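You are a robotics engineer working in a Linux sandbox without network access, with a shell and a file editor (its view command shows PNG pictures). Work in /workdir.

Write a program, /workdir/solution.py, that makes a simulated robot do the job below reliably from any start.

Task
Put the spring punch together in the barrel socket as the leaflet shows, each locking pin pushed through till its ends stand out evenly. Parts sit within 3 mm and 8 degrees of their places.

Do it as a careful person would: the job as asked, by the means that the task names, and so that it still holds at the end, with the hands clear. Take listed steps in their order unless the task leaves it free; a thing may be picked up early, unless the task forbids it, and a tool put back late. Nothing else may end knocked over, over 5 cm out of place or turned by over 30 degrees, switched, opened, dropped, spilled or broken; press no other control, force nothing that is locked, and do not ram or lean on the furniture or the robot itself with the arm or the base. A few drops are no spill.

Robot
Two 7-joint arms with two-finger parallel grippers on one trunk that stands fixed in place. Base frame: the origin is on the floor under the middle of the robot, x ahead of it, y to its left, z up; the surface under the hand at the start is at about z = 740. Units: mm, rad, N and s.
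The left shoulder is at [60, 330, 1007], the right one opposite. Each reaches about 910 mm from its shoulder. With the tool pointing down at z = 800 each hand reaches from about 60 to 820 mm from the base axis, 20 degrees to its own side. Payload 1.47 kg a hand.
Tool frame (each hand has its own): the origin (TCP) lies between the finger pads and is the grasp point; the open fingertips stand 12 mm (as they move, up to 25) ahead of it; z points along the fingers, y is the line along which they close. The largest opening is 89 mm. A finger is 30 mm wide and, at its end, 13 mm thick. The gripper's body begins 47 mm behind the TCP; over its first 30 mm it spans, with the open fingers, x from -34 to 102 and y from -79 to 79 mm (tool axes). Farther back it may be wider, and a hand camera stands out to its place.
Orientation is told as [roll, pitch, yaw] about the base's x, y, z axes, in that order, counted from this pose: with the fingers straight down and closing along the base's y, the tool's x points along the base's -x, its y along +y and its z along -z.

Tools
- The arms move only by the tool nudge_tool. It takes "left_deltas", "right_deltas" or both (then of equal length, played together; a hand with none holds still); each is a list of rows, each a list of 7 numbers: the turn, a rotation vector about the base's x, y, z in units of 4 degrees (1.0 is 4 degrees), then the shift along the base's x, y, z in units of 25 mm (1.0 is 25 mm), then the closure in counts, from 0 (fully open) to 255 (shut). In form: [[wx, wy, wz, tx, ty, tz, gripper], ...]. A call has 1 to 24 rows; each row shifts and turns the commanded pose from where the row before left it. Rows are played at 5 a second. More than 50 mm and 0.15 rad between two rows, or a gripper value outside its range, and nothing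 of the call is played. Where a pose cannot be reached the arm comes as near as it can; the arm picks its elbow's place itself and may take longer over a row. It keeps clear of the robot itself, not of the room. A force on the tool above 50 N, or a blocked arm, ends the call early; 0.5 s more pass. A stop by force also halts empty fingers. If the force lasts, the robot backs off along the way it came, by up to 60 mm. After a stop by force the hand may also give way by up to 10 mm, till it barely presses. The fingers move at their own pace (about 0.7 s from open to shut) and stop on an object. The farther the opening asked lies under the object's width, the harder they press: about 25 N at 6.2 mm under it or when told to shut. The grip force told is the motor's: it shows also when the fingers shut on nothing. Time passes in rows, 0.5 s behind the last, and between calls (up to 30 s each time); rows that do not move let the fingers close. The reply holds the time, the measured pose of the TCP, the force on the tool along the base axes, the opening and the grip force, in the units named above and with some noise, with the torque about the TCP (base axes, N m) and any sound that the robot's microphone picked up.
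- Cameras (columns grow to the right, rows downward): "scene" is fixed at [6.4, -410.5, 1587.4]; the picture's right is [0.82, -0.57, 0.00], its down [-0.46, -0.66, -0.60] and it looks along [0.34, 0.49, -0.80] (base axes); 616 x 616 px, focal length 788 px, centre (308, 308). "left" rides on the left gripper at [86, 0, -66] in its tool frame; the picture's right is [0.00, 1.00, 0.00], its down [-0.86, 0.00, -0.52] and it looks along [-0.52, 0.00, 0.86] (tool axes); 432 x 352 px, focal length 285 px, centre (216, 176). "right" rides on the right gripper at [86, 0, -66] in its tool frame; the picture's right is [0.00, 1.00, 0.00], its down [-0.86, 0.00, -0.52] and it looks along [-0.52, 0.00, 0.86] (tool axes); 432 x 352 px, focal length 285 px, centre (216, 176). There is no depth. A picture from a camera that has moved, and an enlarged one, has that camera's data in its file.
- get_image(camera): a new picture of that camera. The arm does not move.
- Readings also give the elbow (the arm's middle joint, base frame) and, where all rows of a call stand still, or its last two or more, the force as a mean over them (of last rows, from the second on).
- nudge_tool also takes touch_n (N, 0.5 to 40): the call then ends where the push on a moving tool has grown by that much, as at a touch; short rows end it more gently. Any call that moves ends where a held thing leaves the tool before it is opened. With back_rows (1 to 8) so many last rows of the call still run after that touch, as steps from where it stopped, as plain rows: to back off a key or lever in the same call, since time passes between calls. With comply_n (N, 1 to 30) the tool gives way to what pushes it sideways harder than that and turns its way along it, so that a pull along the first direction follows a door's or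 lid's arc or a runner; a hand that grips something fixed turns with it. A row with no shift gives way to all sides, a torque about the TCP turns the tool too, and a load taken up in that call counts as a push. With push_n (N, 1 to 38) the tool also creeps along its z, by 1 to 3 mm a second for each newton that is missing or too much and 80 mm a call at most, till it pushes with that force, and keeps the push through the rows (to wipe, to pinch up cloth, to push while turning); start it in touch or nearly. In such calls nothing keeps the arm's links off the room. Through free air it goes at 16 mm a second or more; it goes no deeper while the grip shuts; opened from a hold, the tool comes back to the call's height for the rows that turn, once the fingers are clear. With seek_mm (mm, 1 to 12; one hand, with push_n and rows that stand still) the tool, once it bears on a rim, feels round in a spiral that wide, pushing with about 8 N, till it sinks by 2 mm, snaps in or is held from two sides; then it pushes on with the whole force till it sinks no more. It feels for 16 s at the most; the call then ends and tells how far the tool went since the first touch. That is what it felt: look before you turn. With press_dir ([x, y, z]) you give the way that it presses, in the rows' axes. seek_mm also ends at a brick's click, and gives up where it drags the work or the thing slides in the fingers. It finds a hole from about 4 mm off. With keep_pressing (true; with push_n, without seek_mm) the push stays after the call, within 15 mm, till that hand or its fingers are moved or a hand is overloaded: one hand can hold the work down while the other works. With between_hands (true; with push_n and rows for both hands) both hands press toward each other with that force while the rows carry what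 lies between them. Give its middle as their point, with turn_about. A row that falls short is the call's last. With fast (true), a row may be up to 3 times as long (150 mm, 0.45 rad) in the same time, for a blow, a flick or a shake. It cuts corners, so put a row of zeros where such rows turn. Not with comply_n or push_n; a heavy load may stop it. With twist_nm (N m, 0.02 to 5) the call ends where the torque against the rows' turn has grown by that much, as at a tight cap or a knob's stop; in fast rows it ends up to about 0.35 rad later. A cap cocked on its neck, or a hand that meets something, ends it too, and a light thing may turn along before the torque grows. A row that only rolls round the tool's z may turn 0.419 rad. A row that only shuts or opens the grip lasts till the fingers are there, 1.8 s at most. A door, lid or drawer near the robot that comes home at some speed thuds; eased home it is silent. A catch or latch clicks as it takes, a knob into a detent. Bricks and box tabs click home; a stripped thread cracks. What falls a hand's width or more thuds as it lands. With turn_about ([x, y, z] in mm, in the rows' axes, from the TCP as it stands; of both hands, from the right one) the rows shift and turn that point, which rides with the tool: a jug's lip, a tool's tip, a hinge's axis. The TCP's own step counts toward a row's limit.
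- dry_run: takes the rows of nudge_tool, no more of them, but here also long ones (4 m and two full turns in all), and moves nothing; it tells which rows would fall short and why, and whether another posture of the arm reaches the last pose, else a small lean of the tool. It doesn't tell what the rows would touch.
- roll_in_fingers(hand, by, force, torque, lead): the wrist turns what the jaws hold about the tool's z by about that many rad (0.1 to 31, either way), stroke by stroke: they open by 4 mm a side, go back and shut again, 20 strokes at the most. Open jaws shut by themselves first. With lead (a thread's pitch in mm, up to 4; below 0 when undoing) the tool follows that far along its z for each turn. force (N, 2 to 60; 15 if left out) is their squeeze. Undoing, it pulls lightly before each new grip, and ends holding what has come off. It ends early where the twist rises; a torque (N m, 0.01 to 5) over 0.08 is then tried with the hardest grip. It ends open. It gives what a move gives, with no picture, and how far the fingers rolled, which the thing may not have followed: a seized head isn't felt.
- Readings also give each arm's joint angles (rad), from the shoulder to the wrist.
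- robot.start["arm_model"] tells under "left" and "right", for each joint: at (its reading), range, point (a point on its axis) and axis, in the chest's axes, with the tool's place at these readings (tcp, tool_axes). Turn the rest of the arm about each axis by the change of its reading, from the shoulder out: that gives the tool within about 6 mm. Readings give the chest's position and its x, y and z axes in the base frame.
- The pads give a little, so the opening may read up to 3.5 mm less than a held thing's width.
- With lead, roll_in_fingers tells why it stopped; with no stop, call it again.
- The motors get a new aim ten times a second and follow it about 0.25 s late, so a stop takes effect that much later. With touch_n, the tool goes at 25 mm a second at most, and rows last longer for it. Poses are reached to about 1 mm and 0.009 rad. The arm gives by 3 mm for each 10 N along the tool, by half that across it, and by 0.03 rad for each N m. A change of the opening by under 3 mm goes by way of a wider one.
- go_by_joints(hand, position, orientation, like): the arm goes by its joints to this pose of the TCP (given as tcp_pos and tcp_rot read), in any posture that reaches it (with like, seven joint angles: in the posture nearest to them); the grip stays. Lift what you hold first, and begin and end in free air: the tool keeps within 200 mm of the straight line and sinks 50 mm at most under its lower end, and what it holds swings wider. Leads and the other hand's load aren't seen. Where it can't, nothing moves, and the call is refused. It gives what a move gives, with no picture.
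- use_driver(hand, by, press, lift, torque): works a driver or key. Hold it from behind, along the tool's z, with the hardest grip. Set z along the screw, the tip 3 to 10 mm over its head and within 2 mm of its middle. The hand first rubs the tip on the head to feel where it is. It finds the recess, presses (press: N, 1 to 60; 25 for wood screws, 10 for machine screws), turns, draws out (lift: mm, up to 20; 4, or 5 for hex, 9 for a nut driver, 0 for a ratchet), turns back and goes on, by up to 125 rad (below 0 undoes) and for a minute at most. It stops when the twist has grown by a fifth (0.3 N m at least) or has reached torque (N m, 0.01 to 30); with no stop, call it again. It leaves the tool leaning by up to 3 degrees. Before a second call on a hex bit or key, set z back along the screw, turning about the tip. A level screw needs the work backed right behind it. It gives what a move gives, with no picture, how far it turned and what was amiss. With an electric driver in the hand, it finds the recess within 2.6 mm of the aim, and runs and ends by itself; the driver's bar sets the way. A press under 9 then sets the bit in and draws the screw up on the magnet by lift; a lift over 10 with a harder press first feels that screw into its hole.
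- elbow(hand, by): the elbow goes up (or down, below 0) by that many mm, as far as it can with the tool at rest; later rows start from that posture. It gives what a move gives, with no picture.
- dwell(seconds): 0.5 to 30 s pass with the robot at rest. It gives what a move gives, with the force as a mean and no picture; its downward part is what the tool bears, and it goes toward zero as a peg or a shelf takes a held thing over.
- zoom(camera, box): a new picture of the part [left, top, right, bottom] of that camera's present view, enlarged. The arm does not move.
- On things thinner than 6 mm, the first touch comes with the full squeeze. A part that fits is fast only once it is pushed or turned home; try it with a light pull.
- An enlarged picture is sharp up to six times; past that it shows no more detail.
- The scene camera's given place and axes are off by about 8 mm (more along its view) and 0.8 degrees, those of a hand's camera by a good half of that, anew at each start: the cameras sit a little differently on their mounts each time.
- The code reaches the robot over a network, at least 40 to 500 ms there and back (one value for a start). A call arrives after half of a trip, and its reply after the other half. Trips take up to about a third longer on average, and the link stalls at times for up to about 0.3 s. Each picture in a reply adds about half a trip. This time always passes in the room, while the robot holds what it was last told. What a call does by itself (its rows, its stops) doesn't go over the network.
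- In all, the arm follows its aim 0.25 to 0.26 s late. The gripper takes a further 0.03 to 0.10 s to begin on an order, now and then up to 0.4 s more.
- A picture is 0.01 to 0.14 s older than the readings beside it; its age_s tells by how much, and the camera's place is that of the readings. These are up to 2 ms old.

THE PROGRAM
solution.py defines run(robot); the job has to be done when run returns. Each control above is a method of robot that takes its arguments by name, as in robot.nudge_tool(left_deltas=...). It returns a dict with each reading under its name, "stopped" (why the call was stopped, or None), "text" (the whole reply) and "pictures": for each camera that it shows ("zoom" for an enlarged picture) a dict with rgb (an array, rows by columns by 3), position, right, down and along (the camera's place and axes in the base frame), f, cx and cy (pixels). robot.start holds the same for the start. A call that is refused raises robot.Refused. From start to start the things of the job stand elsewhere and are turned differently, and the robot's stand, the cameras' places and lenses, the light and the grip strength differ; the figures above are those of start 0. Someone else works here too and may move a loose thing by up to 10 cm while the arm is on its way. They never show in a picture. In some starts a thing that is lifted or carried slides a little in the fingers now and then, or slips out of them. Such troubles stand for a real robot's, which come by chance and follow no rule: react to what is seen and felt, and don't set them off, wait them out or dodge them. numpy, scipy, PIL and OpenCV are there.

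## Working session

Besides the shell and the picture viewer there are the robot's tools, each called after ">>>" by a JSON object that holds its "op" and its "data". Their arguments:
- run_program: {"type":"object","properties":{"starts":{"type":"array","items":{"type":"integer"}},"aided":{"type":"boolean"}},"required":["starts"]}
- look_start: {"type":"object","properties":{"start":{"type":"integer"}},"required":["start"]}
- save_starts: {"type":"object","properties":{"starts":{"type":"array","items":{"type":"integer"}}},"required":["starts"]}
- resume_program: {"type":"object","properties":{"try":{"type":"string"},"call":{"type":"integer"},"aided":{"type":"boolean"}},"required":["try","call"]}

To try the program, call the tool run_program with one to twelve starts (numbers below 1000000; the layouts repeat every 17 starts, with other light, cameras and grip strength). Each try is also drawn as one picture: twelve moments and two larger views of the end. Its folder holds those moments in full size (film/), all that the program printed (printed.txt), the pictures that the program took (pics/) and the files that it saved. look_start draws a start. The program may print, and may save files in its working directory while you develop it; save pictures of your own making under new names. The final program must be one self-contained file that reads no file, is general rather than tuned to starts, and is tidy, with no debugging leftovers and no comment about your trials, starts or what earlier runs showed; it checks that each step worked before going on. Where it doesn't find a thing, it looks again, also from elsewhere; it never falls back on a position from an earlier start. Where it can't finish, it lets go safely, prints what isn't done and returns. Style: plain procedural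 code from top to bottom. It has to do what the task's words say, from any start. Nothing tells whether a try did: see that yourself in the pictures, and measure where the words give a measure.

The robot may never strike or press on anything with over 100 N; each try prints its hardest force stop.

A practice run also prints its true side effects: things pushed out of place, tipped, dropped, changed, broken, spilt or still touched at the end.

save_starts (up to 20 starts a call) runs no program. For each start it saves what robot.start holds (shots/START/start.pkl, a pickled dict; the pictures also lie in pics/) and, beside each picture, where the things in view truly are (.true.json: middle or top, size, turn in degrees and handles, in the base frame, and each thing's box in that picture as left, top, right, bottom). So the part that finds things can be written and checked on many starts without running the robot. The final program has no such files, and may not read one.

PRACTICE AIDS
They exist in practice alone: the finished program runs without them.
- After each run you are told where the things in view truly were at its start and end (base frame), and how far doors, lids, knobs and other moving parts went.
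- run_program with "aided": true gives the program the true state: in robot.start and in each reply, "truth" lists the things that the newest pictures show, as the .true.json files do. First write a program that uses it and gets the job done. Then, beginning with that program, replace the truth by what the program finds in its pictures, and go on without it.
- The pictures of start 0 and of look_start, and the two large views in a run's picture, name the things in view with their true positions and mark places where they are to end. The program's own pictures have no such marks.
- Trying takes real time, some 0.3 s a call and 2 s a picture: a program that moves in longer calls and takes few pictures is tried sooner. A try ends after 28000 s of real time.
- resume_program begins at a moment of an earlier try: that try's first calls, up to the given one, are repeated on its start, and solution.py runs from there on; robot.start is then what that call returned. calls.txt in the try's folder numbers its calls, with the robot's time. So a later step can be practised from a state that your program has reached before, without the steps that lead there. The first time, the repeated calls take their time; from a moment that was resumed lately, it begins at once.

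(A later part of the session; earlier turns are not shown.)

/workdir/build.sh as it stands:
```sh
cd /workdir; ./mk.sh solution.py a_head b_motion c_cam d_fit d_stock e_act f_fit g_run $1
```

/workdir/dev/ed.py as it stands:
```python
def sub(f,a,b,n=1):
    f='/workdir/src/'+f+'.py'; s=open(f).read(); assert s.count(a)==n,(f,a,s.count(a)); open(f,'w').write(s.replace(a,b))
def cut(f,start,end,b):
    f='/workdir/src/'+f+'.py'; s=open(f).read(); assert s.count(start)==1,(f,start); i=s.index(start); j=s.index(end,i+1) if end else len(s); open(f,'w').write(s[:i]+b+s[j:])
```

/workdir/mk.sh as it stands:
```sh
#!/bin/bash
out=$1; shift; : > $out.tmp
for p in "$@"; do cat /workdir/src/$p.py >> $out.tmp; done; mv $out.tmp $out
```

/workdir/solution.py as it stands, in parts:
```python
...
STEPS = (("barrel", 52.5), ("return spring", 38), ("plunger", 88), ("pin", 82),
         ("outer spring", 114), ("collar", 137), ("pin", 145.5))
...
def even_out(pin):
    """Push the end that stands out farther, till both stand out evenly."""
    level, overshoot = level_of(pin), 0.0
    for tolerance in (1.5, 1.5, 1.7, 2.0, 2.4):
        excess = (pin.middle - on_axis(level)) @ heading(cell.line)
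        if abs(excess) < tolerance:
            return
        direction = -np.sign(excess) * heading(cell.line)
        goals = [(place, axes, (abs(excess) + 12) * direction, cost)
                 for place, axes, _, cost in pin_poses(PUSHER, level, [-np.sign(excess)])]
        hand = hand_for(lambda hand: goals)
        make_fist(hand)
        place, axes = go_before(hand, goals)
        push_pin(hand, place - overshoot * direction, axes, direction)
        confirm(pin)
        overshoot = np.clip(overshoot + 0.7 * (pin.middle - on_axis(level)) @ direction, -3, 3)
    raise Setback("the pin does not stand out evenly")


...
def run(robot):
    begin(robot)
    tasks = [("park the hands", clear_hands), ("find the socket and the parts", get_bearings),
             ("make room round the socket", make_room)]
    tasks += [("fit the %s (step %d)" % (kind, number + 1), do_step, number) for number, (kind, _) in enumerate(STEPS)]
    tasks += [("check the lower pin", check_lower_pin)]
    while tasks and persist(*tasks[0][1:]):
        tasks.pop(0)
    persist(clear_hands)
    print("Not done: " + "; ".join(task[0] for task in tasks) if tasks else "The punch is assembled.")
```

View /workdir/pics/leaf.png

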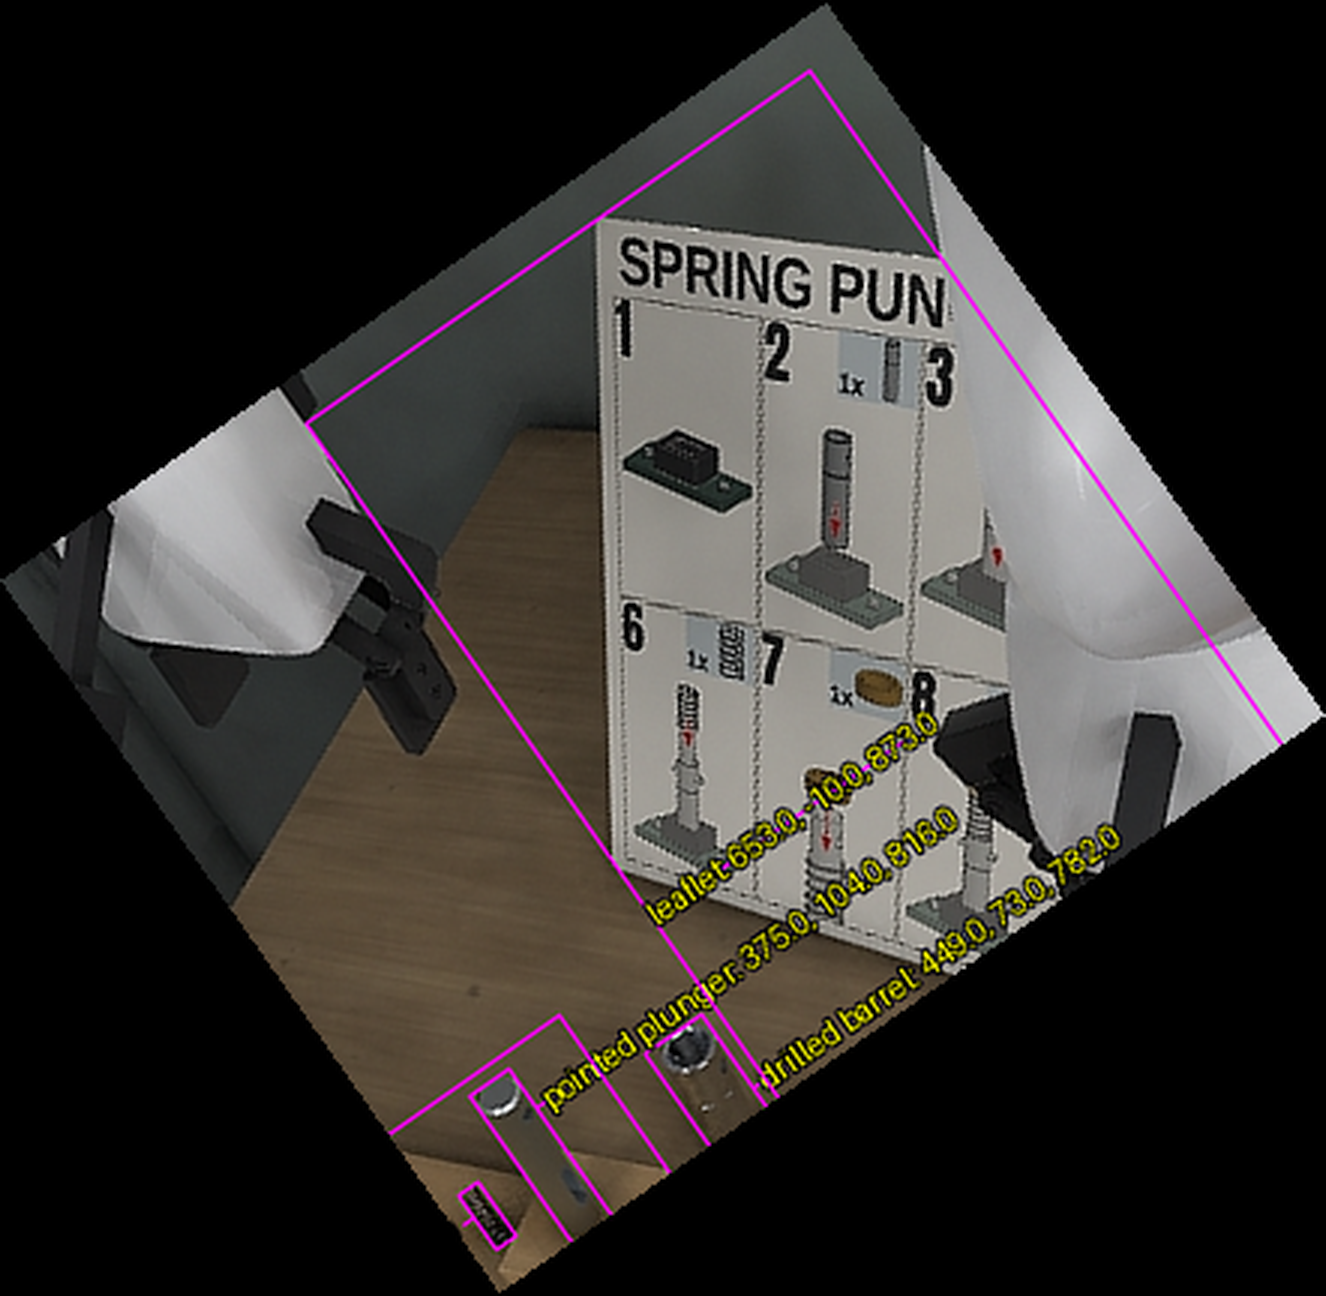

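```bash
cd /workdir; ./py - <<'E'
from ed import *
sub('g_run','''    tasks += [("fit the %s (step %d)" % (kind, number + 1), do_step, number) for number, (kind, _) in enumerate(STEPS)]
''','''    tasks += [("fit the %s (leaflet, picture %d)" % (kind, number + 2), do_step, number)
              for number, (kind, _) in enumerate(STEPS)]
''')
sub('f_fit','for tolerance in (1.5, 1.5, 1.7, 2.0, 2.4):','for tolerance in (1.1, 1.1, 1.4, 1.8, 2.2):')
E
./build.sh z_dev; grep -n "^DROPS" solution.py
```

```text
2057:DROPS = {"barrel": .4, "return spring": .8, "plunger": .6, "pin": .25, "outer spring": .7, "collar": .5}
```

>>> {"op": "run_program", "data": {"starts": [221,222,223,224,225,226,227,228,230,233,235,236], "aided": true}}

```text
start 221: the program ran to its end; ended at 1685 s after 1104 calls; force stops 0; side effects: none; picture: runs/033_start221/film.png
truly, at the start (base frame, mm): drilled barrel middle [449.0, 73.0, 782.0], turned -78.0 degrees; return spring middle [374.0, 162.0, 768.0], turned -88.0 degrees; pointed plunger middle [375.0, 104.0, 816.0], turned -88.0 degrees; locking pin middle [241.0, -180.0, 743.0], turned -90.0 degrees; outer spring middle [423.0, -129.0, 759.0], turned 65.0 degrees; brass collar middle [254.0, 58.0, 744.0], turned -128.0 degrees; locking pin middle [238.0, -117.0, 743.0], turned 158.0 degrees; pin rest middle [327.0, -160.0, 752.0], turned -90.0 degrees; plunger stand middle [374.0, 164.0, 765.0], turned -88.0 degrees; leaflet middle [653.0, -10.0, 873.0], turned -99.0 degrees
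truly, at the end (base frame, mm): drilled barrel middle [317.0, -10.0, 792.0], turned -89.0 degrees; pointed plunger middle [317.0, -10.0, 828.0], turned -91.0 degrees; locking pin middle [316.0, -10.0, 885.0], turned -90.0 degrees; outer spring middle [317.0, -10.0, 854.0], turned 89.0 degrees; brass collar middle [317.0, -10.0, 877.0], turned -141.0 degrees; locking pin middle [317.0, -9.0, 822.0], turned -91.0 degrees; scrap tray middle [442.0, -550.0, 754.0], turned -90.0 degrees; leaflet middle [641.0, -750.0, 873.0], turned -90.0 degrees
Setback: dropped on purpose: return spring
Setback: no way to take the return spring
Setback: no clear way for the right hand
Setback: no way to take the return spring
Setback: no clear way for the right hand
Setback: dropped on purpose: outer spring
Setback: dropped on purpose: collar
The punch is assembled.

start 222: the program ran to its end; ended at 1565 s after 973 calls; force stops 0; side effects: none; picture: runs/033_start222/film.png
truly, at the start (base frame, mm): drilled barrel middle [412.0, 240.0, 782.0], turned -179.0 degrees; return spring middle [283.0, 102.0, 768.0], turned -69.0 degrees; pointed plunger middle [304.0, 48.0, 816.0], turned -69.0 degrees; locking pin middle [385.0, -199.0, 743.0], turned 111.0 degrees; outer spring middle [346.0, -37.0, 759.0], turned 70.0 degrees; brass collar middle [320.0, -193.0, 744.0], turned 68.0 degrees; locking pin middle [249.0, -62.0, 743.0], turned -32.0 degrees; leaflet middle [615.0, -118.0, 873.0], turned -98.0 degrees; plunger stand middle [282.0, 104.0, 765.0], turned -69.0 degrees; pin rest middle [327.0, -260.0, 752.0], turned -90.0 degrees
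truly, at the end (base frame, mm): drilled barrel middle [317.0, -110.0, 792.0], turned 90.0 degrees; pointed plunger middle [317.0, -110.0, 828.0], turned -88.0 degrees; locking pin middle [317.0, -110.0, 885.0], turned 90.0 degrees; outer spring middle [317.0, -110.0, 854.0], turned 30.0 degrees; brass collar middle [317.0, -110.0, 877.0], turned 96.0 degrees; locking pin middle [317.0, -109.0, 822.0], turned -89.0 degrees; scrap tray middle [442.0, -650.0, 754.0], turned -90.0 degrees
Setback: dropped on purpose: plunger
Setback: dropped on purpose: outer spring
Setback: dropped on purpose: collar
The punch is assembled.

start 223: the program ran to its end; ended at 2772 s after 1266 calls; force stops 0; side effects: none; picture: runs/033_start223/film.png
truly, at the start (base frame, mm): drilled barrel middle [216.0, -134.0, 753.0], turned -91.0 degrees; return spring middle [386.0, 91.0, 768.0], turned -127.0 degrees; pointed plunger middle [351.0, 45.0, 816.0], turned -127.0 degrees; locking pin middle [477.0, -115.0, 743.0], turned 112.0 degrees; outer spring middle [426.0, -90.0, 759.0], turned -4.0 degrees; brass collar middle [481.0, -128.0, 747.0], turned 143.0 degrees; locking pin middle [262.0, 38.0, 743.0], turned -5.0 degrees; plunger stand middle [387.0, 92.0, 765.0], turned -127.0 degrees; pin rest middle [327.0, -260.0, 752.0], turned -90.0 degrees; leaflet middle [633.0, -68.0, 873.0], turned -84.0 degrees
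truly, at the end (base frame, mm): drilled barrel middle [317.0, -110.0, 792.0], turned -90.0 degrees; pointed plunger middle [317.0, -110.0, 828.0], turned -91.0 degrees; locking pin middle [477.0, -115.0, 743.0], turned 112.0 degrees; outer spring middle [431.0, -89.0, 752.0], turned -62.0 degrees; brass collar middle [481.0, -128.0, 747.0], turned 143.0 degrees; locking pin middle [317.0, -109.0, 822.0], turned -90.0 degrees; scrap tray middle [442.0, -650.0, 754.0], turned -90.0 degrees
Setback: dropped on purpose: return spring
Setback: the outer spring is not where it seemed to be
Setback: the outer spring is not to be seen
Setback: the outer spring is not where it seemed to be
Setback: the outer spring is not to be seen
Setback: the outer spring is not where it seemed to be
Setback: the outer spring is not to be seen
Setback: the outer spring is not to be seen
Setback: the outer spring is not to be seen
Not done: fit the outer spring (leaflet, picture 6); fit the collar (leaflet, picture 7); fit the pin (leaflet, picture 8); check the lower pin

start 224: the program ran to its end; ended at 2240 s after 1109 calls; force stops 0; side effects: none; picture: runs/033_start224/film.png
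truly, at the start (base frame, mm): drilled barrel middle [482.0, 63.0, 782.0], turned -71.0 degrees; return spring middle [394.0, 41.0, 768.0], turned -82.0 degrees; pointed plunger middle [402.0, -16.0, 816.0], turned -82.0 degrees; locking pin middle [277.0, -370.0, 743.0], turned 80.0 degrees; outer spring middle [375.0, -154.0, 759.0], turned -125.0 degrees; brass collar middle [243.0, 43.0, 744.0], turned 90.0 degrees; locking pin middle [248.0, -55.0, 743.0], turned -101.0 degrees; plunger stand middle [394.0, 43.0, 765.0], turned -82.0 degrees; leaflet middle [608.0, -210.0, 873.0], turned -82.0 degrees; pin rest middle [327.0, -260.0, 752.0], turned -90.0 degrees
truly, at the end (base frame, mm): drilled barrel middle [317.0, -110.0, 792.0], turned -89.0 degrees; pointed plunger middle [317.0, -110.0, 828.0], turned -88.0 degrees; locking pin middle [317.0, -111.0, 885.0], turned 91.0 degrees; outer spring middle [317.0, -110.0, 854.0], turned -59.0 degrees; brass collar middle [317.0, -110.0, 877.0], turned 90.0 degrees; locking pin middle [317.0, -110.0, 822.0], turned -88.0 degrees; scrap tray middle [442.0, -650.0, 754.0], turned -90.0 degrees
Setback: dropped on purpose: return spring
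Setback: dropped on purpose: plunger
Setback: dropped on purpose: outer spring
Setback: no way to take the outer spring
The punch is assembled.

start 225: the program ran to its end; ended at 1697 s after 928 calls; force stops 0; side effects: none; picture: runs/033_start225/film.png
truly, at the start (base frame, mm): drilled barrel middle [247.0, -54.0, 782.0], turned -76.0 degrees; return spring middle [280.0, 147.0, 768.0], turned -80.0 degrees; pointed plunger middle [290.0, 90.0, 816.0], turned -80.0 degrees; locking pin middle [280.0, -280.0, 743.0], turned -154.0 degrees; outer spring middle [461.0, 262.0, 759.0], turned 112.0 degrees; brass collar middle [229.0, -135.0, 744.0], turned 99.0 degrees; locking pin middle [224.0, -162.0, 743.0], turned 151.0 degrees; leaflet middle [506.0, -61.0, 873.0], turned -89.0 degrees; pin rest middle [327.0, -160.0, 752.0], turned -90.0 degrees; plunger stand middle [280.0, 149.0, 765.0], turned -80.0 degrees
truly, at the end (base frame, mm): drilled barrel middle [317.0, -10.0, 792.0], turned -90.0 degrees; pointed plunger middle [317.0, -10.0, 828.0], turned -89.0 degrees; locking pin middle [317.0, -9.0, 885.0], turned -90.0 degrees; outer spring middle [317.0, -10.0, 854.0], turned 67.0 degrees; brass collar middle [317.0, -10.0, 877.0], turned 102.0 degrees; locking pin middle [317.0, -10.0, 822.0], turned -90.0 degrees; scrap tray middle [442.0, -550.0, 754.0], turned -90.0 degrees; leaflet middle [641.0, -750.0, 873.0], turned -90.0 degrees
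Setback: the barrel slipped out of the fingers
Setback: dropped on purpose: return spring
Setback: the right hand cannot get to its goal
Setback: dropped on purpose: outer spring
The punch is assembled.

start 226: the program ran to its end; ended at 2796 s after 1533 calls; force stops 0; side effects: none; picture: runs/033_start226/film.png
truly, at the start (base frame, mm): drilled barrel middle [271.0, 49.0, 782.0], turned 78.0 degrees; return spring middle [429.0, 77.0, 768.0], turned -110.0 degrees; pointed plunger middle [409.0, 22.0, 816.0], turned -110.0 degrees; locking pin middle [260.0, -370.0, 743.0], turned 33.0 degrees; outer spring middle [315.0, 20.0, 759.0], turned -83.0 degrees; brass collar middle [295.0, -28.0, 744.0], turned -14.0 degrees; locking pin middle [250.0, -91.0, 743.0], turned -34.0 degrees; plunger stand middle [430.0, 79.0, 765.0], turned -110.0 degrees; pin rest middle [327.0, -260.0, 752.0], turned -90.0 degrees; leaflet middle [654.0, -77.0, 873.0], turned -103.0 degrees
truly, at the end (base frame, mm): drilled barrel middle [317.0, -110.0, 792.0], turned 88.0 degrees; pointed plunger middle [317.0, -110.0, 828.0], turned 91.0 degrees; locking pin middle [317.0, -111.0, 885.0], turned 91.0 degrees; outer spring middle [317.0, -110.0, 854.0], turned -72.0 degrees; brass collar middle [317.0, -110.0, 877.0], turned -4.0 degrees; locking pin middle [317.0, -111.0, 822.0], turned -90.0 degrees; scrap tray middle [442.0, -650.0, 754.0], turned -90.0 degrees
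Setback: dropped on purpose: barrel
Setback: dropped on purpose: return spring
Setback: dropped on purpose: plunger
Setback: dropped on purpose: pin
Setback: the pin is no longer where it was
Setback: dropped on purpose: outer spring
Setback: dropped on purpose: collar
Setback: the collar slipped out of the fingers
Setback: dropped on purpose: pin
The punch is assembled.

start 227: the program ran to its end; ended at 1475 s after 895 calls; force stops 0; side effects: none; picture: runs/033_start227/film.png
truly, at the start (base frame, mm): drilled barrel middle [288.0, 93.0, 782.0], turned 26.0 degrees; return spring middle [354.0, 215.0, 768.0], turned -99.0 degrees; pointed plunger middle [345.0, 157.0, 816.0], turned -99.0 degrees; locking pin middle [306.0, 25.0, 751.0], turned -19.0 degrees; outer spring middle [429.0, 160.0, 759.0], turned -172.0 degrees; brass collar middle [226.0, -63.0, 744.0], turned -71.0 degrees; locking pin middle [396.0, -78.0, 743.0], turned 44.0 degrees; leaflet middle [558.0, -109.0, 873.0], turned -86.0 degrees; plunger stand middle [354.0, 217.0, 765.0], turned -99.0 degrees; pin rest middle [327.0, -160.0, 752.0], turned -90.0 degrees
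truly, at the end (base frame, mm): drilled barrel middle [317.0, -10.0, 792.0], turned 91.0 degrees; pointed plunger middle [317.0, -10.0, 828.0], turned -89.0 degrees; locking pin middle [317.0, -11.0, 822.0], turned -90.0 degrees; outer spring middle [317.0, -10.0, 854.0], turned -172.0 degrees; brass collar middle [317.0, -10.0, 877.0], turned -89.0 degrees; locking pin middle [317.0, -10.0, 885.0], turned 90.0 degrees; scrap tray middle [442.0, -550.0, 754.0], turned -90.0 degrees; leaflet middle [641.0, -750.0, 873.0], turned -90.0 degrees
Setback: dropped on purpose: return spring
Setback: dropped on purpose: pin
Setback: dropped on purpose: collar
The punch is assembled.

start 228: the program ran to its end; ended at 2155 s after 1354 calls; force stops 0; side effects: sp plunger is still touched; picture: runs/033_start228/film.png
truly, at the start (base frame, mm): drilled barrel middle [226.0, 98.0, 782.0], turned -25.0 degrees; return spring middle [366.0, 164.0, 768.0], turned -76.0 degrees; pointed plunger middle [380.0, 108.0, 816.0], turned -76.0 degrees; locking pin middle [393.0, -68.0, 743.0], turned -170.0 degrees; outer spring middle [237.0, -114.0, 759.0], turned -57.0 degrees; brass collar middle [452.0, 174.0, 744.0], turned 122.0 degrees; locking pin middle [389.0, 43.0, 743.0], turned -20.0 degrees; plunger stand middle [365.0, 166.0, 765.0], turned -76.0 degrees; leaflet middle [564.0, -175.0, 873.0], turned -93.0 degrees; pin rest middle [327.0, -210.0, 752.0], turned -90.0 degrees
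truly, at the end (base frame, mm): drilled barrel middle [317.0, -60.0, 792.0], turned -94.0 degrees; pointed plunger middle [192.0, 277.0, 749.0], turned -82.0 degrees; locking pin middle [516.0, 120.0, 743.0], turned -135.0 degrees; outer spring middle [237.0, -114.0, 759.0], turned -57.0 degrees; brass collar middle [452.0, 174.0, 744.0], turned 122.0 degrees; locking pin middle [389.0, 43.0, 743.0], turned -20.0 degrees; scrap tray middle [442.0, -600.0, 754.0], turned -90.0 degrees
Setback: the barrel does not go in
Setback: dropped on purpose: return spring
Setback: the fingers came down on something at the plunger
Setback: dropped on purpose: plunger
Setback: the plunger is not to be seen
Setback: the plunger is not where it seemed to be
Setback: neither camera gets a view
Setback: the plunger is not to be seen
Setback: the plunger is not where it seemed to be
Setback: the plunger is not to be seen
Not done: fit the plunger (leaflet, picture 4); fit the pin (leaflet, picture 5); fit the outer spring (leaflet, picture 6); fit the collar (leaflet, picture 7); fit the pin (leaflet, picture 8); check the lower pin

start 230: the program ran to its end; ended at 1961 s after 1148 calls; force stops 0; side effects: none; picture: runs/033_start230/film.png
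truly, at the start (base frame, mm): drilled barrel middle [267.0, 147.0, 782.0], turned 180.0 degrees; return spring middle [342.0, 40.0, 768.0], turned -91.0 degrees; pointed plunger middle [341.0, -18.0, 816.0], turned -91.0 degrees; locking pin middle [411.0, -304.0, 743.0], turned 141.0 degrees; outer spring middle [450.0, 36.0, 759.0], turned 124.0 degrees; brass collar middle [255.0, -8.0, 744.0], turned 26.0 degrees; locking pin middle [222.0, -155.0, 743.0], turned 140.0 degrees; pin rest middle [327.0, -260.0, 752.0], turned -90.0 degrees; plunger stand middle [342.0, 42.0, 765.0], turned -91.0 degrees; leaflet middle [615.0, -23.0, 873.0], turned -91.0 degrees
truly, at the end (base frame, mm): drilled barrel middle [317.0, -110.0, 792.0], turned -89.0 degrees; pointed plunger middle [317.0, -110.0, 828.0], turned -89.0 degrees; locking pin middle [317.0, -110.0, 885.0], turned 90.0 degrees; outer spring middle [317.0, -110.0, 854.0], turned -46.0 degrees; brass collar middle [317.0, -110.0, 877.0], turned 24.0 degrees; locking pin middle [317.0, -109.0, 822.0], turned 91.0 degrees; scrap tray middle [442.0, -650.0, 754.0], turned -90.0 degrees
Setback: dropped on purpose: barrel
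Setback: dropped on purpose: return spring
Setback: no free spot for the return spring
Setback: dropped on purpose: outer spring
Setback: dropped on purpose: pin
The punch is assembled.

start 233: the program ran to its end; ended at 1409 s after 814 calls; force stops 0; side effects: none; picture: runs/033_start233/film.png
truly, at the start (base frame, mm): drilled barrel middle [447.0, -49.0, 782.0], turned 171.0 degrees; return spring middle [390.0, 124.0, 768.0], turned -119.0 degrees; pointed plunger middle [361.0, 73.0, 816.0], turned -119.0 degrees; locking pin middle [425.0, -245.0, 743.0], turned -1.0 degrees; outer spring middle [244.0, 130.0, 759.0], turned 151.0 degrees; brass collar middle [427.0, -161.0, 744.0], turned -44.0 degrees; locking pin middle [260.0, -74.0, 743.0], turned -115.0 degrees; pin rest middle [327.0, -160.0, 752.0], turned -90.0 degrees; leaflet middle [589.0, 86.0, 873.0], turned -87.0 degrees; plunger stand middle [391.0, 126.0, 765.0], turned -119.0 degrees
truly, at the end (base frame, mm): drilled barrel middle [317.0, -10.0, 792.0], turned 89.0 degrees; pointed plunger middle [361.0, 74.0, 816.0], turned -119.0 degrees; locking pin middle [425.0, -245.0, 743.0], turned -1.0 degrees; outer spring middle [244.0, 130.0, 759.0], turned 151.0 degrees; locking pin middle [307.0, 200.0, 743.0], turned -134.0 degrees; scrap tray middle [442.0, -550.0, 754.0], turned -90.0 degrees; leaflet middle [641.0, -750.0, 873.0], turned -90.0 degrees
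Setback: dropped on purpose: return spring
Setback: the return spring is not where it seemed to be
Setback: the return spring is not where it seemed to be
Setback: the fingers came down on something at the return spring
Setback: the return spring is not where it seemed to be
Setback: the return spring is not where it seemed to be
Setback: the return spring is not to be seen
Setback: the return spring is not where it seemed to be
Not done: fit the return spring (leaflet, picture 3); fit the plunger (leaflet, picture 4); fit the pin (leaflet, picture 5); fit the outer spring (leaflet, picture 6); fit the collar (leaflet, picture 7); fit the pin (leaflet, picture 8); check the lower pin

start 235: the program ran to its end; ended at 1286 s after 872 calls; force stops 0; side effects: none; picture: runs/033_start235/film.png
truly, at the start (base frame, mm): drilled barrel middle [498.0, 96.0, 782.0], turned 28.0 degrees; return spring middle [672.0, 177.0, 768.0], turned -108.0 degrees; pointed plunger middle [654.0, 122.0, 816.0], turned -108.0 degrees; locking pin middle [549.0, 165.0, 743.0], turned -139.0 degrees; outer spring middle [495.0, 44.0, 759.0], turned -85.0 degrees; brass collar middle [620.0, 4.0, 744.0], turned 35.0 degrees; locking pin middle [683.0, -79.0, 743.0], turned -5.0 degrees; pin rest middle [577.0, -110.0, 752.0], turned -90.0 degrees; plunger stand middle [673.0, 179.0, 765.0], turned -108.0 degrees
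truly, at the end (base frame, mm): drilled barrel middle [567.0, 40.0, 792.0], turned 91.0 degrees; pointed plunger middle [567.0, 40.0, 828.0], turned -88.0 degrees; locking pin middle [567.0, 40.0, 822.0], turned -89.0 degrees; outer spring middle [567.0, 40.0, 854.0], turned -116.0 degrees; brass collar middle [567.0, 40.0, 877.0], turned 40.0 degrees; locking pin middle [567.0, 39.0, 885.0], turned 90.0 degrees
Setback: dropped on purpose: return spring
Setback: dropped on purpose: collar
The punch is assembled.

start 236: the program ran to its end; ended at 2319 s after 1313 calls; force stops 0; side effects: none; picture: runs/033_start236/film.png
truly, at the start (base frame, mm): drilled barrel middle [237.0, 61.0, 782.0], turned 130.0 degrees; return spring middle [376.0, 92.0, 768.0], turned -99.0 degrees; pointed plunger middle [367.0, 35.0, 816.0], turned -99.0 degrees; locking pin middle [240.0, -82.0, 743.0], turned 138.0 degrees; outer spring middle [471.0, -112.0, 759.0], turned 146.0 degrees; brass collar middle [462.0, -1.0, 744.0], turned -136.0 degrees; locking pin middle [423.0, -129.0, 743.0], turned 130.0 degrees; plunger stand middle [376.0, 94.0, 765.0], turned -99.0 degrees; pin rest middle [327.0, -260.0, 752.0], turned -90.0 degrees; leaflet middle [644.0, -190.0, 873.0], turned -83.0 degrees
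truly, at the end (base frame, mm): drilled barrel middle [317.0, -110.0, 792.0], turned 89.0 degrees; pointed plunger middle [317.0, -110.0, 828.0], turned -89.0 degrees; locking pin middle [317.0, -110.0, 822.0], turned 89.0 degrees; outer spring middle [512.0, -301.0, 752.0], turned 3.0 degrees; brass collar middle [462.0, -1.0, 744.0], turned -136.0 degrees; scrap tray middle [442.0, -650.0, 754.0], turned -90.0 degrees
Setback: the pin is no longer where it was
Setback: dropped on purpose: return spring
Setback: the return spring is not where it seemed to be
Setback: the return spring is not where it seemed to be
Setback: dropped on purpose: pin
Setback: dropped on purpose: outer spring
Setback: no way to take the outer spring
Setback: no way to take the outer spring
Setback: no way to take the outer spring
Setback: no way to take the outer spring
Setback: no way to take the outer spring
Setback: no way to take the outer spring
Setback: no way to take the outer spring
Not done: fit the outer spring (leaflet, picture 6); fit the collar (leaflet, picture 7); fit the pin (leaflet, picture 8); check the lower pin
```

```bash
cd /workdir; grep -n "STOP\|lean" runs/033_*/log.txt | cut -c1-200; echo; grep -v "stock [bcp]\|sag\|calibrate" runs/033_start223/log.txt | sed -n '14,200p' | cut -c1-190 | head -70
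```

```text
runs/033_start225/log.txt:31:[127 t260 v32]    STOP stopped in row 8 (right hand): the held thing left the tool; the commanded pose is now the measured one
runs/033_start226/log.txt:183:[1198 t2186 v224]    STOP stopped in row 11 (right hand): the held thing left the tool; the commanded pose is now the measured one
runs/033_start235/log.txt:69:[393 t612 v80]    NOTE the left upper arm leant on something, up to 18 N

[126 t288 v33]     touch short by [ 0.4 -0.5 -0.9] [-0.4, -0.1, 0.0] None
[128 t292 v33]    picked left barrel [ 0.3  0.  13.4] [-57.3   0.    0.3] yaw 179 w 24.9
[134 t312 v33]     touch short by [ 1.3  0.5 -7.3] [-0.3, -0.7, -1.9] [455.9   9.6 753.8]
[136 t316 v33]    set down barrel [455.9   9.6 752.5]
[146 t335 v36]    examine barrel at [452.9  12.6 752.5] err [ 0.9 -0.4 -0.5] tilt 90/90 yaw err 177.7 0.4
[156 t359 v37]    last look right barrel at [453.1  14.3 752.5] err [ 1.1  1.3 -0.5] tilt 90/90 yaw err 177.8 0.41
[167 t378 v37]    picked right barrel [-4.   0.  20.4] [-39.8   0.  -41.2] yaw -92 w 24.5
[172 t394 v37]     touch short by [ 0.1 -0.3 -7.1] [-0.4, 0.1, -0.1] [457.3  10.4 783.7]
[174 t398 v37]    set down barrel [457.3  10.4 782.5]
[184 t419 v40]    examine barrel at [457.6   9.5 782.5] err [-0.4  0.5  0.5] tilt 0/0 bore err 0.1 0.77
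[196 t443 v41]    last look left barrel at [457.5   9.6 782.5] err [-0.5  0.6  0.5] tilt 0/0 bore err 0.1 0.91
[208 t461 v43]    picked left barrel [-0.6  0.  31.6] [ -0.2   0.  -57.3] yaw 105 w 24.8
[221 t486 v44]     touch short by [-0.7 -0.5 -2.5] [0.6, 0.2, -1.5] [ 318.  -109.5  793. ]
[221 t486 v44]    lower_in True [ 317.3 -110.   812.5] [ 318.  -109.5  793. ]
[233 t507 v47]   in place True barrel at [ 317.8 -109.3  792.5] err [0.8 0.7 0.5] tilt 0/0 bore err -0.4 0.91 [0.0] off axis [0.2 0.3 0. ]
[236 t513 v48]    bore light -0.51
[236 t513 v48] == do_step return spring  cpu 152
[246 t539 v51]    examine return spring at [385.2  90.6 768. ] err [-0.8 -0.4  0. ] tilt 0/0 0.59
[255 t556 v52]    last look left return spring at [386.3  90.4 768. ] err [ 0.3 -0.6  0. ] tilt 0/0 0.6
[262 t570 v52]    picked left return spring [-5.5  0.  33.4] [ 30.    0.  -48.8] yaw 75 w 9.7
[263 t570 v52]    NOTE heard: thud
[263 t574 v52]    DROP return spring [352.   -7.9 933. ]
[264 t577 v52] SETBACK dropped on purpose: return spring | play < travel < go_before < fit_upright < do_step
[267 t584 v52] == do_step return spring again cpu 156
[271 t590 v53]    bore light -0.55
[271 t590 v53]   in place False return spring at [ 317.5 -109.7  778. ] err [-64.5 -24.7  33. ] tilt 0/90 0.59 [0.59] off axis [0. 0. 0.]
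[314 t662 v65]    stock outer spring at [426.9 -89.9 759. ] err [0.9 0.1 0. ] tilt 0/0 0.24
[314 t662 v65]    stock return spring at [382.3 -85.3 745. ] err [ 0.3 -0.3  0. ] tilt 90/90 yaw err -0.0 0.33
[314 t662 v65]   stock done True 12 ['robot', 'behind', 'socket', 'unseen', 'leaflet', 'rest', 'stand'] cpu 225
[323 t711 v68]    examine return spring at [382. -85. 745.] err [0. 0. 0.] tilt 90/90 yaw err -0.3 0.59
[332 t729 v69]    last look right return spring at [382.  -84.5 745. ] err [0.  0.5 0. ] tilt 90/90 yaw err 0.1 0.34
[340 t744 v69]    picked right return spring [-1.3  0.  33.1] [-39.9   0.  -41.1] yaw -77 w 9.2
[357 t773 v69]    lower_in True [ 317.8 -109.3  859. ] [ 316.8 -107.9  840.1]
[363 t784 v70]    bore light -1.32
[363 t784 v70]   in place True return spring at [ 317.5 -109.7  778. ] err [0.5 0.3 0. ] tilt 0/180 0.59 [0.59] off axis [0. 0. 0.]
[363 t784 v70] == do_step plunger  cpu 227
[372 t802 v73]    examine plunger at [350.9  44.3 816. ] err [-0.1 -0.7  0. ] tilt 0/0 bore err -0.2 0.85
[382 t822 v74]    last look left plunger at [351.1  44.8 816. ] err [ 0.1 -0.2  0. ] tilt 0/0 bore err -0.2 0.85
[396 t844 v76]    picked left plunger [ 0.3  0.  59.4] [ -0.    0.  -57.3] yaw 60 w 18.5
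[424 t892 v77]     touch short by [-0.7  0.2 -2.1] [-0.2, 0.2, 0.1] [ 318.6 -109.5  828.1]
[424 t892 v77]    lower_in True [ 317.8 -109.3  861. ] [ 318.6 -109.5  828.1]
[436 t915 v80]   in place True plunger at [ 318.  -110.1  828. ] err [ 1.  -0.1  0. ] tilt 0/0 bore err 0.7 0.75 [0.03] off axis [ 0.2 -0.7  0. ]
[436 t915 v80] == do_step pin  cpu 230
[445 t934 v83]    examine pin at [261.5  37.3 743. ] err [-0.5 -0.7  0. ] tilt 90/0 yaw err 0.0 0.77
[454 t954 v86]    examine pin at [ 476.5 -115.3  743. ] err [-0.5 -0.3  0. ] tilt 90/11 yaw err -0.3 0.33
[463 t970 v87]    last look left pin at [262.  37. 743.] err [-0. -1.  0.] tilt 90/0 yaw err -0.2 0.51
[469 t982 v87]     touch short by [-0.9  1.4 -3. ] [-0.4, 0.4, 0.4] None
[471 t985 v87]    picked left pin [27.5  0.  23.4] [57.3  0.   0.2] yaw 175 w 6.1
[492 t1020 v87]     touch short by [-0.8 -3.1  0.3] [-0.4, 1.2, 0.0] [318.8 -81.  821.8]
[510 t1047 v87]     touch short by [-1.4 -3.   0.3] [0.3, 1.4, -0.1] [320.6 -80.9 821.5]
[532 t1082 v87]     touch short by [-0.2 -1.6 -0.3] [0.2, 0.2, -0.5] [ 316.4 -102.8  822.4]
[553 t1122 v89]   in place True pin at [ 317.7 -109.4  822. ] err [ 0.7 -0.4  0. ] tilt 90/56 yaw err 0.0 0.33 [0.45] off axis [0. 0. 0.]
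[553 t1122 v89] == do_step outer spring  cpu 235
[562 t1140 v92]    examine FAILED outer spring at [426.9 -89.9 759. ] err [-4.1 -0.9  7. ] tilt 0/90 [0.01] 0.0
[562 t1140 v92] SETBACK the outer spring is not where it seemed to be | examine < take < fit_upright < do_step
[565 t1150 v92] == do_step outer spring again cpu 236
[575 t1168 v95]   in place False outer spring at [ 317.8 -109.6  854. ] err [-113.2  -20.6  102. ] tilt 0/90 0.0 [0.0] off axis [0. 0. 0.]
[617 t1239 v107]    stock outer spring NONE None
[617 t1239 v107]   stock done False 12 ['robot', 'behind', 'socket', 'unseen', 'leaflet', 'rest', 'stand'] cpu 277
[659 t1339 v119]    stock outer spring NONE None
[659 t1339 v119]   stock done False 24 ['robot', 'behind', 'socket', 'unseen', 'leaflet', 'rest', 'stand'] cpu 332
[659 t1339 v119] SETBACK the outer spring is not to be seen | take < fit_upright < do_step
[662 t1375 v119] == do_step outer spring again cpu 332
[672 t1394 v122]   in place False outer spring at [ 317.8 -109.6  854. ] err [-113.2  -20.6  102. ] tilt 0/90 0.0 [0.0] off axis [0. 0. 0.]
[714 t1463 v134]    stock outer spring NONE None
[714 t1463 v134]   stock done False 12 ['robot', 'behind', 'socket', 'unseen', 'leaflet', 'rest', 'stand'] cpu 370
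[756 t1564 v146]    stock outer spring at [ 187.8 -109.7  758.9] err [-243.2  -20.7    6.9] tilt 88/90 yaw err -116.5 0.18
[756 t1564 v146]   stock done True 24 ['robot', 'behind', 'socket', 'unseen', 'leaflet', 'rest', 'stand'] cpu 429
[767 t1616 v149]    examine FAILED outer spring at [ 187.8 -109.7  758.9] err [-243.2  -20.7    6.9] tilt 88/90 yaw err -116.5 [0.03] 0.0
[767 t1616 v149] SETBACK the outer spring is not where it seemed to be | examine < take < fit_upright < do_step
```

```bash
cd /workdir; grep -v "stock [bcor]\|stock pin\|calibrate" runs/033_start228/log.txt | sed -n '8,200p' | cut -c1-190 | head -100
```

```text
[102 t188 v30]    examine pin at [392.8 -67.9 743. ] err [-0.2  0.1  0. ] tilt 90/0 yaw err -0.6 0.73
[102 t188 v30]    examine pin at [392.8 -67.9 743. ] err [-0.2  0.1  0. ] tilt 90/0 yaw err -0.6 0.73
[112 t206 v31]    last look right pin at [393.5 -68.4 743. ] err [ 0.5 -0.4  0. ] tilt 90/0 yaw err -0.6 0.56
[118 t214 v31]     touch short by [ 1.1  0.3 -1.2] [-0.3, 0.1, -0.6] None
[120 t216 v31]    picked right pin [ 1.4  0.  22. ] [-57.3   0.    0.2] yaw -171 w 5.9
[126 t228 v31]     touch short by [-0.5 -0.7 -6.8] [0.1, -0.9, -0.3] [517.8 120.8 743.8]
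[128 t231 v31]    set down pin [517.8 120.8 743. ]
[128 t231 v31] == do_step barrel  cpu 96
[138 t245 v34]    examine barrel at [226.7  98.1 782.5] err [0.7 0.1 0.5] tilt 0/0 bore err -7.4 0.9
[147 t256 v35]    last look right barrel at [227.4  98.2 782.5] err [1.4 0.2 0.5] tilt 0/0 bore err -7.4 0.87
[158 t268 v36]    sag 0.0 barrel at [227.3  97.9 782.5] err [ 0.3 -0.1 -0.5] tilt 0/1 bore err -7.4
[161 t271 v37]    sag 19.0 barrel at [226.9  96.4 802.4] err [ 0.9 -0.6 19.4] tilt 0/1 bore err -12.4
[161 t271 v37]    picked right barrel [ 1.5  0.  50.3] [ -0.3   0.  -57.3] yaw -30 w 24.8
[167 t279 v38]    sag 1.0 barrel at [318.2 -59.4 837. ] err [ 0.2 -0.4  1. ] tilt 0/1 bore err -12.2
[183 t296 v38]     touch short by [-0.2 -1.2 -3.3] [-0.5, -0.2, -0.4] [317.6 -58.5 810.8]
[183 t296 v38]    lower_in False [317.5 -59.9 812.5] [317.6 -58.5 810.8]
[191 t304 v38]     touch short by [ 0.6 -0.4 -3.9] [-1.3, -0.1, 1.4] [318.2 -59.5 811.4]
[191 t304 v38]    lower_in False [318.9 -59.9 812.5] [318.2 -59.5 811.4]
[202 t316 v38]     touch short by [  0.5  -0.7 -15.3] [1.3, 0.4, -0.2] [315.7 -59.5 810.8]
[202 t316 v38]    lower_in False [316.1 -59.9 812.5] [315.7 -59.5 810.8]
[218 t332 v38]     touch short by [ -1.1  -0.4 -15.3] [-1.2, 0.1, -0.7] [319.4 -58.2 810.8]
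[218 t332 v38]    lower_in False [318.2 -58.7 812.5] [319.4 -58.2 810.8]
[230 t344 v38]     touch short by [-0.1 -0.7 -3.3] [0.7, 0.9, -1.8] [317.  -60.7 810.8]
[230 t344 v38]    lower_in False [316.8 -61.1 812.5] [317.  -60.7 810.8]
[243 t357 v38]     touch short by [ 0.5 -0.2 -3. ] [0.5, -0.9, -0.8] [316.1 -58.3 810.5]
[243 t357 v38]    lower_in False [316.8 -58.7 812.5] [316.1 -58.3 810.5]
[256 t370 v38]     touch short by [ 0.3 -1.6 -3.9] [0.7, 0.0, -2.2] [317.8 -59.6 811.4]
[256 t370 v38]    lower_in False [318.2 -61.1 812.5] [317.8 -59.6 811.4]
[267 t382 v38]     touch short by [ -0.4  -2.1 -15.1] [-0.5, -0.7, -3.0] [318.2 -57.8 810.6]
[267 t382 v38]    lower_in False [317.5 -59.9 812.5] [318.2 -57.8 810.6]
[283 t399 v38]     touch short by [ -0.8  -0.8 -15.1] [0.2, -0.4, -1.0] [318.1 -59.  810.6]
[283 t399 v38]    lower_in False [317.5 -59.9 812.5] [318.1 -59.  810.6]
[292 t408 v38]     touch short by [ 0.3 -0.3 -3.3] [-1.2, -0.3, 0.1] [319.5 -58.5 810.8]
[292 t408 v38]    lower_in False [319.7 -58.6 812.5] [319.5 -58.5 810.8]
[308 t424 v38]     touch short by [ -0.6  -0.  -14. ] [0.1, -0.7, -0.4] [318.1 -57.3 809.5]
[308 t424 v38]    lower_in False [317.5 -57.3 812.5] [318.1 -57.3 809.5]
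[315 t431 v38]     touch short by [-0.6  0.3 -2.8] [0.2, -0.4, -2.7] [316.  -59.2 810.3]
[315 t431 v38]    lower_in False [315.2 -58.5 812.5] [316.  -59.2 810.3]
[327 t443 v38]     touch short by [-0.3 -0.5 -3.4] [-1.1, -0.7, -1.7] [315.5 -60.3 810.9]
[327 t443 v38]    lower_in False [315.2 -61.1 812.5] [315.5 -60.3 810.9]
[336 t452 v38]     touch short by [-0.1 -0.7 -4.1] [-1.8, 0.6, -0.2] [317.4 -61.7 811.6]
[336 t452 v38]    lower_in False [317.4 -62.5 812.5] [317.4 -61.7 811.6]
[351 t467 v38]     touch short by [-0.2 -1.2 -3.3] [-0.6, 0.3, -0.3] [320.  -60.1 810.8]
[351 t467 v38]    lower_in False [319.7 -61.2 812.5] [320.  -60.1 810.8]
[352 t467 v38] SETBACK the barrel does not go in | fit_upright < do_step
[359 t479 v38]     touch short by [  0.7   0.  -10.7] [0.2, 0.1, -1.7] [226.4  97.6 782.2]
[361 t482 v38]    set down barrel [226.4  97.6 782.5]
[363 t486 v38] == do_step barrel again cpu 98
[374 t502 v41]   in place False barrel at [317.5 -59.9 792.5] err [  75.5 -148.9   10.5] tilt 0/0 0.0 [0.0] off axis [0. 0. 0.]
[416 t549 v53]    stock plunger at [380.5 107.9 816. ] err [ 0.5 -0.1  0. ] tilt 0/0 0.64
[416 t549 v53]   stock done True 12 ['robot', 'behind', 'socket', 'unseen', 'leaflet', 'rest', 'stand'] cpu 136
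[425 t591 v56]    examine barrel at [242.1  89.8 782.5] err [0.1 0.8 0.5] tilt 0/0 bore err 2.2 0.92
[436 t606 v57]    last look right barrel at [241.3  89.9 782.5] err [-0.7  0.9  0.5] tilt 0/0 bore err 2.2 0.9
[445 t616 v58]    sag 0.0 barrel at [241.1  90.1 781.8] err [-0.9  0.1 -1.2] tilt 0/0 bore err 2.2
[448 t618 v59]    sag 0.0 barrel at [240.9  91.1 803.2] err [-1.1  1.1  0.2] tilt 0/1 bore err 2.3
[448 t618 v59]    picked right barrel [-1.3  0.  31.6] [ -0.2   0.  -57.3] yaw -15 w 24.7
[452 t625 v60]    sag -1.0 barrel at [316.7 -60.9 836.9] err [-0.3  1.1 -0.1] tilt 0/0 bore err 2.6
[470 t644 v60]     touch short by [ 0.6  0.6 -3.2] [-1.9, 2.7, -2.4] [316.8 -60.4 793.7]
[470 t644 v60]    lower_in True [317.5 -59.9 812.5] [316.8 -60.4 793.7]
[482 t659 v63]   in place True barrel at [317.6 -59.7 792.5] err [0.6 0.3 0.5] tilt 0/0 bore err -1.0 0.9 [0.0] off axis [0.  0.1 0. ]
[485 t663 v64]    bore light -0.42
[485 t663 v64] == do_step return spring  cpu 140
[494 t677 v67]    examine return spring at [364.9 164.5 768. ] err [-1.1  0.5  0. ] tilt 0/0 0.62
[504 t692 v68]    last look left return spring at [365.6 163.9 768. ] err [-0.4 -0.1  0. ] tilt 0/0 0.57
[517 t708 v68]    picked left return spring [-5.7  0.  33.6] [ 29.9   0.  -48.9] yaw 74 w 9.5
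[518 t711 v68]    DROP return spring [340.7  51.5 907.6]
[519 t713 v68] SETBACK dropped on purpose: return spring | play < travel < go_before < fit_upright < do_step
[522 t718 v68] == do_step return spring again cpu 143
[526 t723 v69]    bore light -0.56
[526 t723 v69]   in place False return spring at [317.5 -59.8 778. ] err [ -36.5 -152.8  -36. ] tilt 0/0 0.62 [0.62] off axis [0. 0. 0.]
[569 t774 v81]    stock plunger at [380.6 107.9 816. ] err [ 0.6 -0.1  0. ] tilt 0/0 0.65
[569 t774 v81]   stock done True 12 ['robot', 'behind', 'socket', 'unseen', 'leaflet', 'rest', 'stand'] cpu 201
[578 t816 v84]    examine return spring at [354.   92.9 813.7] err [ 0.  -0.1 -0.3] tilt 1/0 0.52
[588 t836 v85]    last look left return spring at [354.   92.9 813.7] err [ 0.  -0.1 -0.3] tilt 1/0 0.57
[597 t847 v85]    picked left return spring [-2.2  0.  35. ] [ 16.8   0.  -54.8] yaw -149 w 9.1
[622 t875 v85]    lower_in True [317.6 -59.7 859. ] [317.4 -59.7 828. ]
[628 t885 v86]    bore light -1.33
[628 t885 v86]   in place True return spring at [317.5 -59.8 778. ] err [-0.5  0.2  0. ] tilt 0/0 0.52 [0.52] off axis [0. 0. 0.]
[628 t885 v86] == do_step plunger  cpu 205
[637 t896 v89]    examine plunger at [379.  107.3 816. ] err [-1.  -0.7  0. ] tilt 0/0 bore err 2.3 0.74
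[646 t908 v90]    last look left plunger at [379.2 107.1 816. ] err [-0.8 -0.9  0. ] tilt 0/0 bore err 2.3 0.83
[654 t917 v90] SETBACK the fingers came down on something at the plunger | pick_up < take < fit_upright < do_step
[658 t926 v90] == do_step plunger again cpu 206
[668 t939 v93]   in place False plunger at [317.6 -59.7 828. ] err [ -62.4 -167.7   12. ] tilt 0/0 0.0 [0.0] off axis [0. 0. 0.]
[711 t989 v105]    stock plunger at [380.  107.3 816. ] err [ 0.  -0.7  0. ] tilt 0/0 0.64
[711 t989 v105]   stock done True 12 ['robot', 'behind', 'socket', 'unseen', 'leaflet', 'rest', 'stand'] cpu 240
[721 t1038 v108]    examine plunger at [378.7 107.8 816. ] err [-1.3 -0.2  0. ] tilt 0/0 bore err 0.7 0.75
[731 t1052 v109]    last look left plunger at [378.8 107.5 816. ] err [-1.2 -0.5  0. ] tilt 0/0 bore err 0.7 0.8
[742 t1064 v110]    sag 0.0 plunger at [378.8 107.5 816. ] err [-1.2 -0.5 -0. ] tilt 0/0 bore err 0.7
[745 t1067 v111]    sag 0.0 plunger at [378.4 106.3 873.4] err [-0.6 -1.7  0.4] tilt 0/0 bore err 0.6
[745 t1067 v111]    picked left plunger [-0.3  0.  59.3] [  0.2   0.  -57.3] yaw 75 w 18.2
[746 t1069 v111]    DROP plunger [351.9  31.7 901.1]
[747 t1071 v111] SETBACK dropped on purpose: plunger | play < travel < go_before < fit_upright < do_step
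[750 t1077 v111] == do_step plunger again cpu 242
[760 t1091 v114]   in place False plunger at [317.6 -59.7 828. ] err [ 129.6 -367.7   79. ] tilt 0/90 0.0 [0.0] off axis [0. 0. 0.]
[803 t1138 v126]    stock plunger NONE None
[803 t1138 v126]   stock done False 12 ['robot', 'behind', 'socket', 'unseen', 'leaflet', 'rest', 'stand'] cpu 292
[845 t1216 v138]    stock plunger NONE None
[845 t1216 v138]   stock done False 24 ['robot', 'behind', 'socket', 'unseen', 'leaflet', 'rest', 'stand'] cpu 376
[845 t1216 v138] SETBACK the plunger is not to be seen | take < fit_upright < do_step
```

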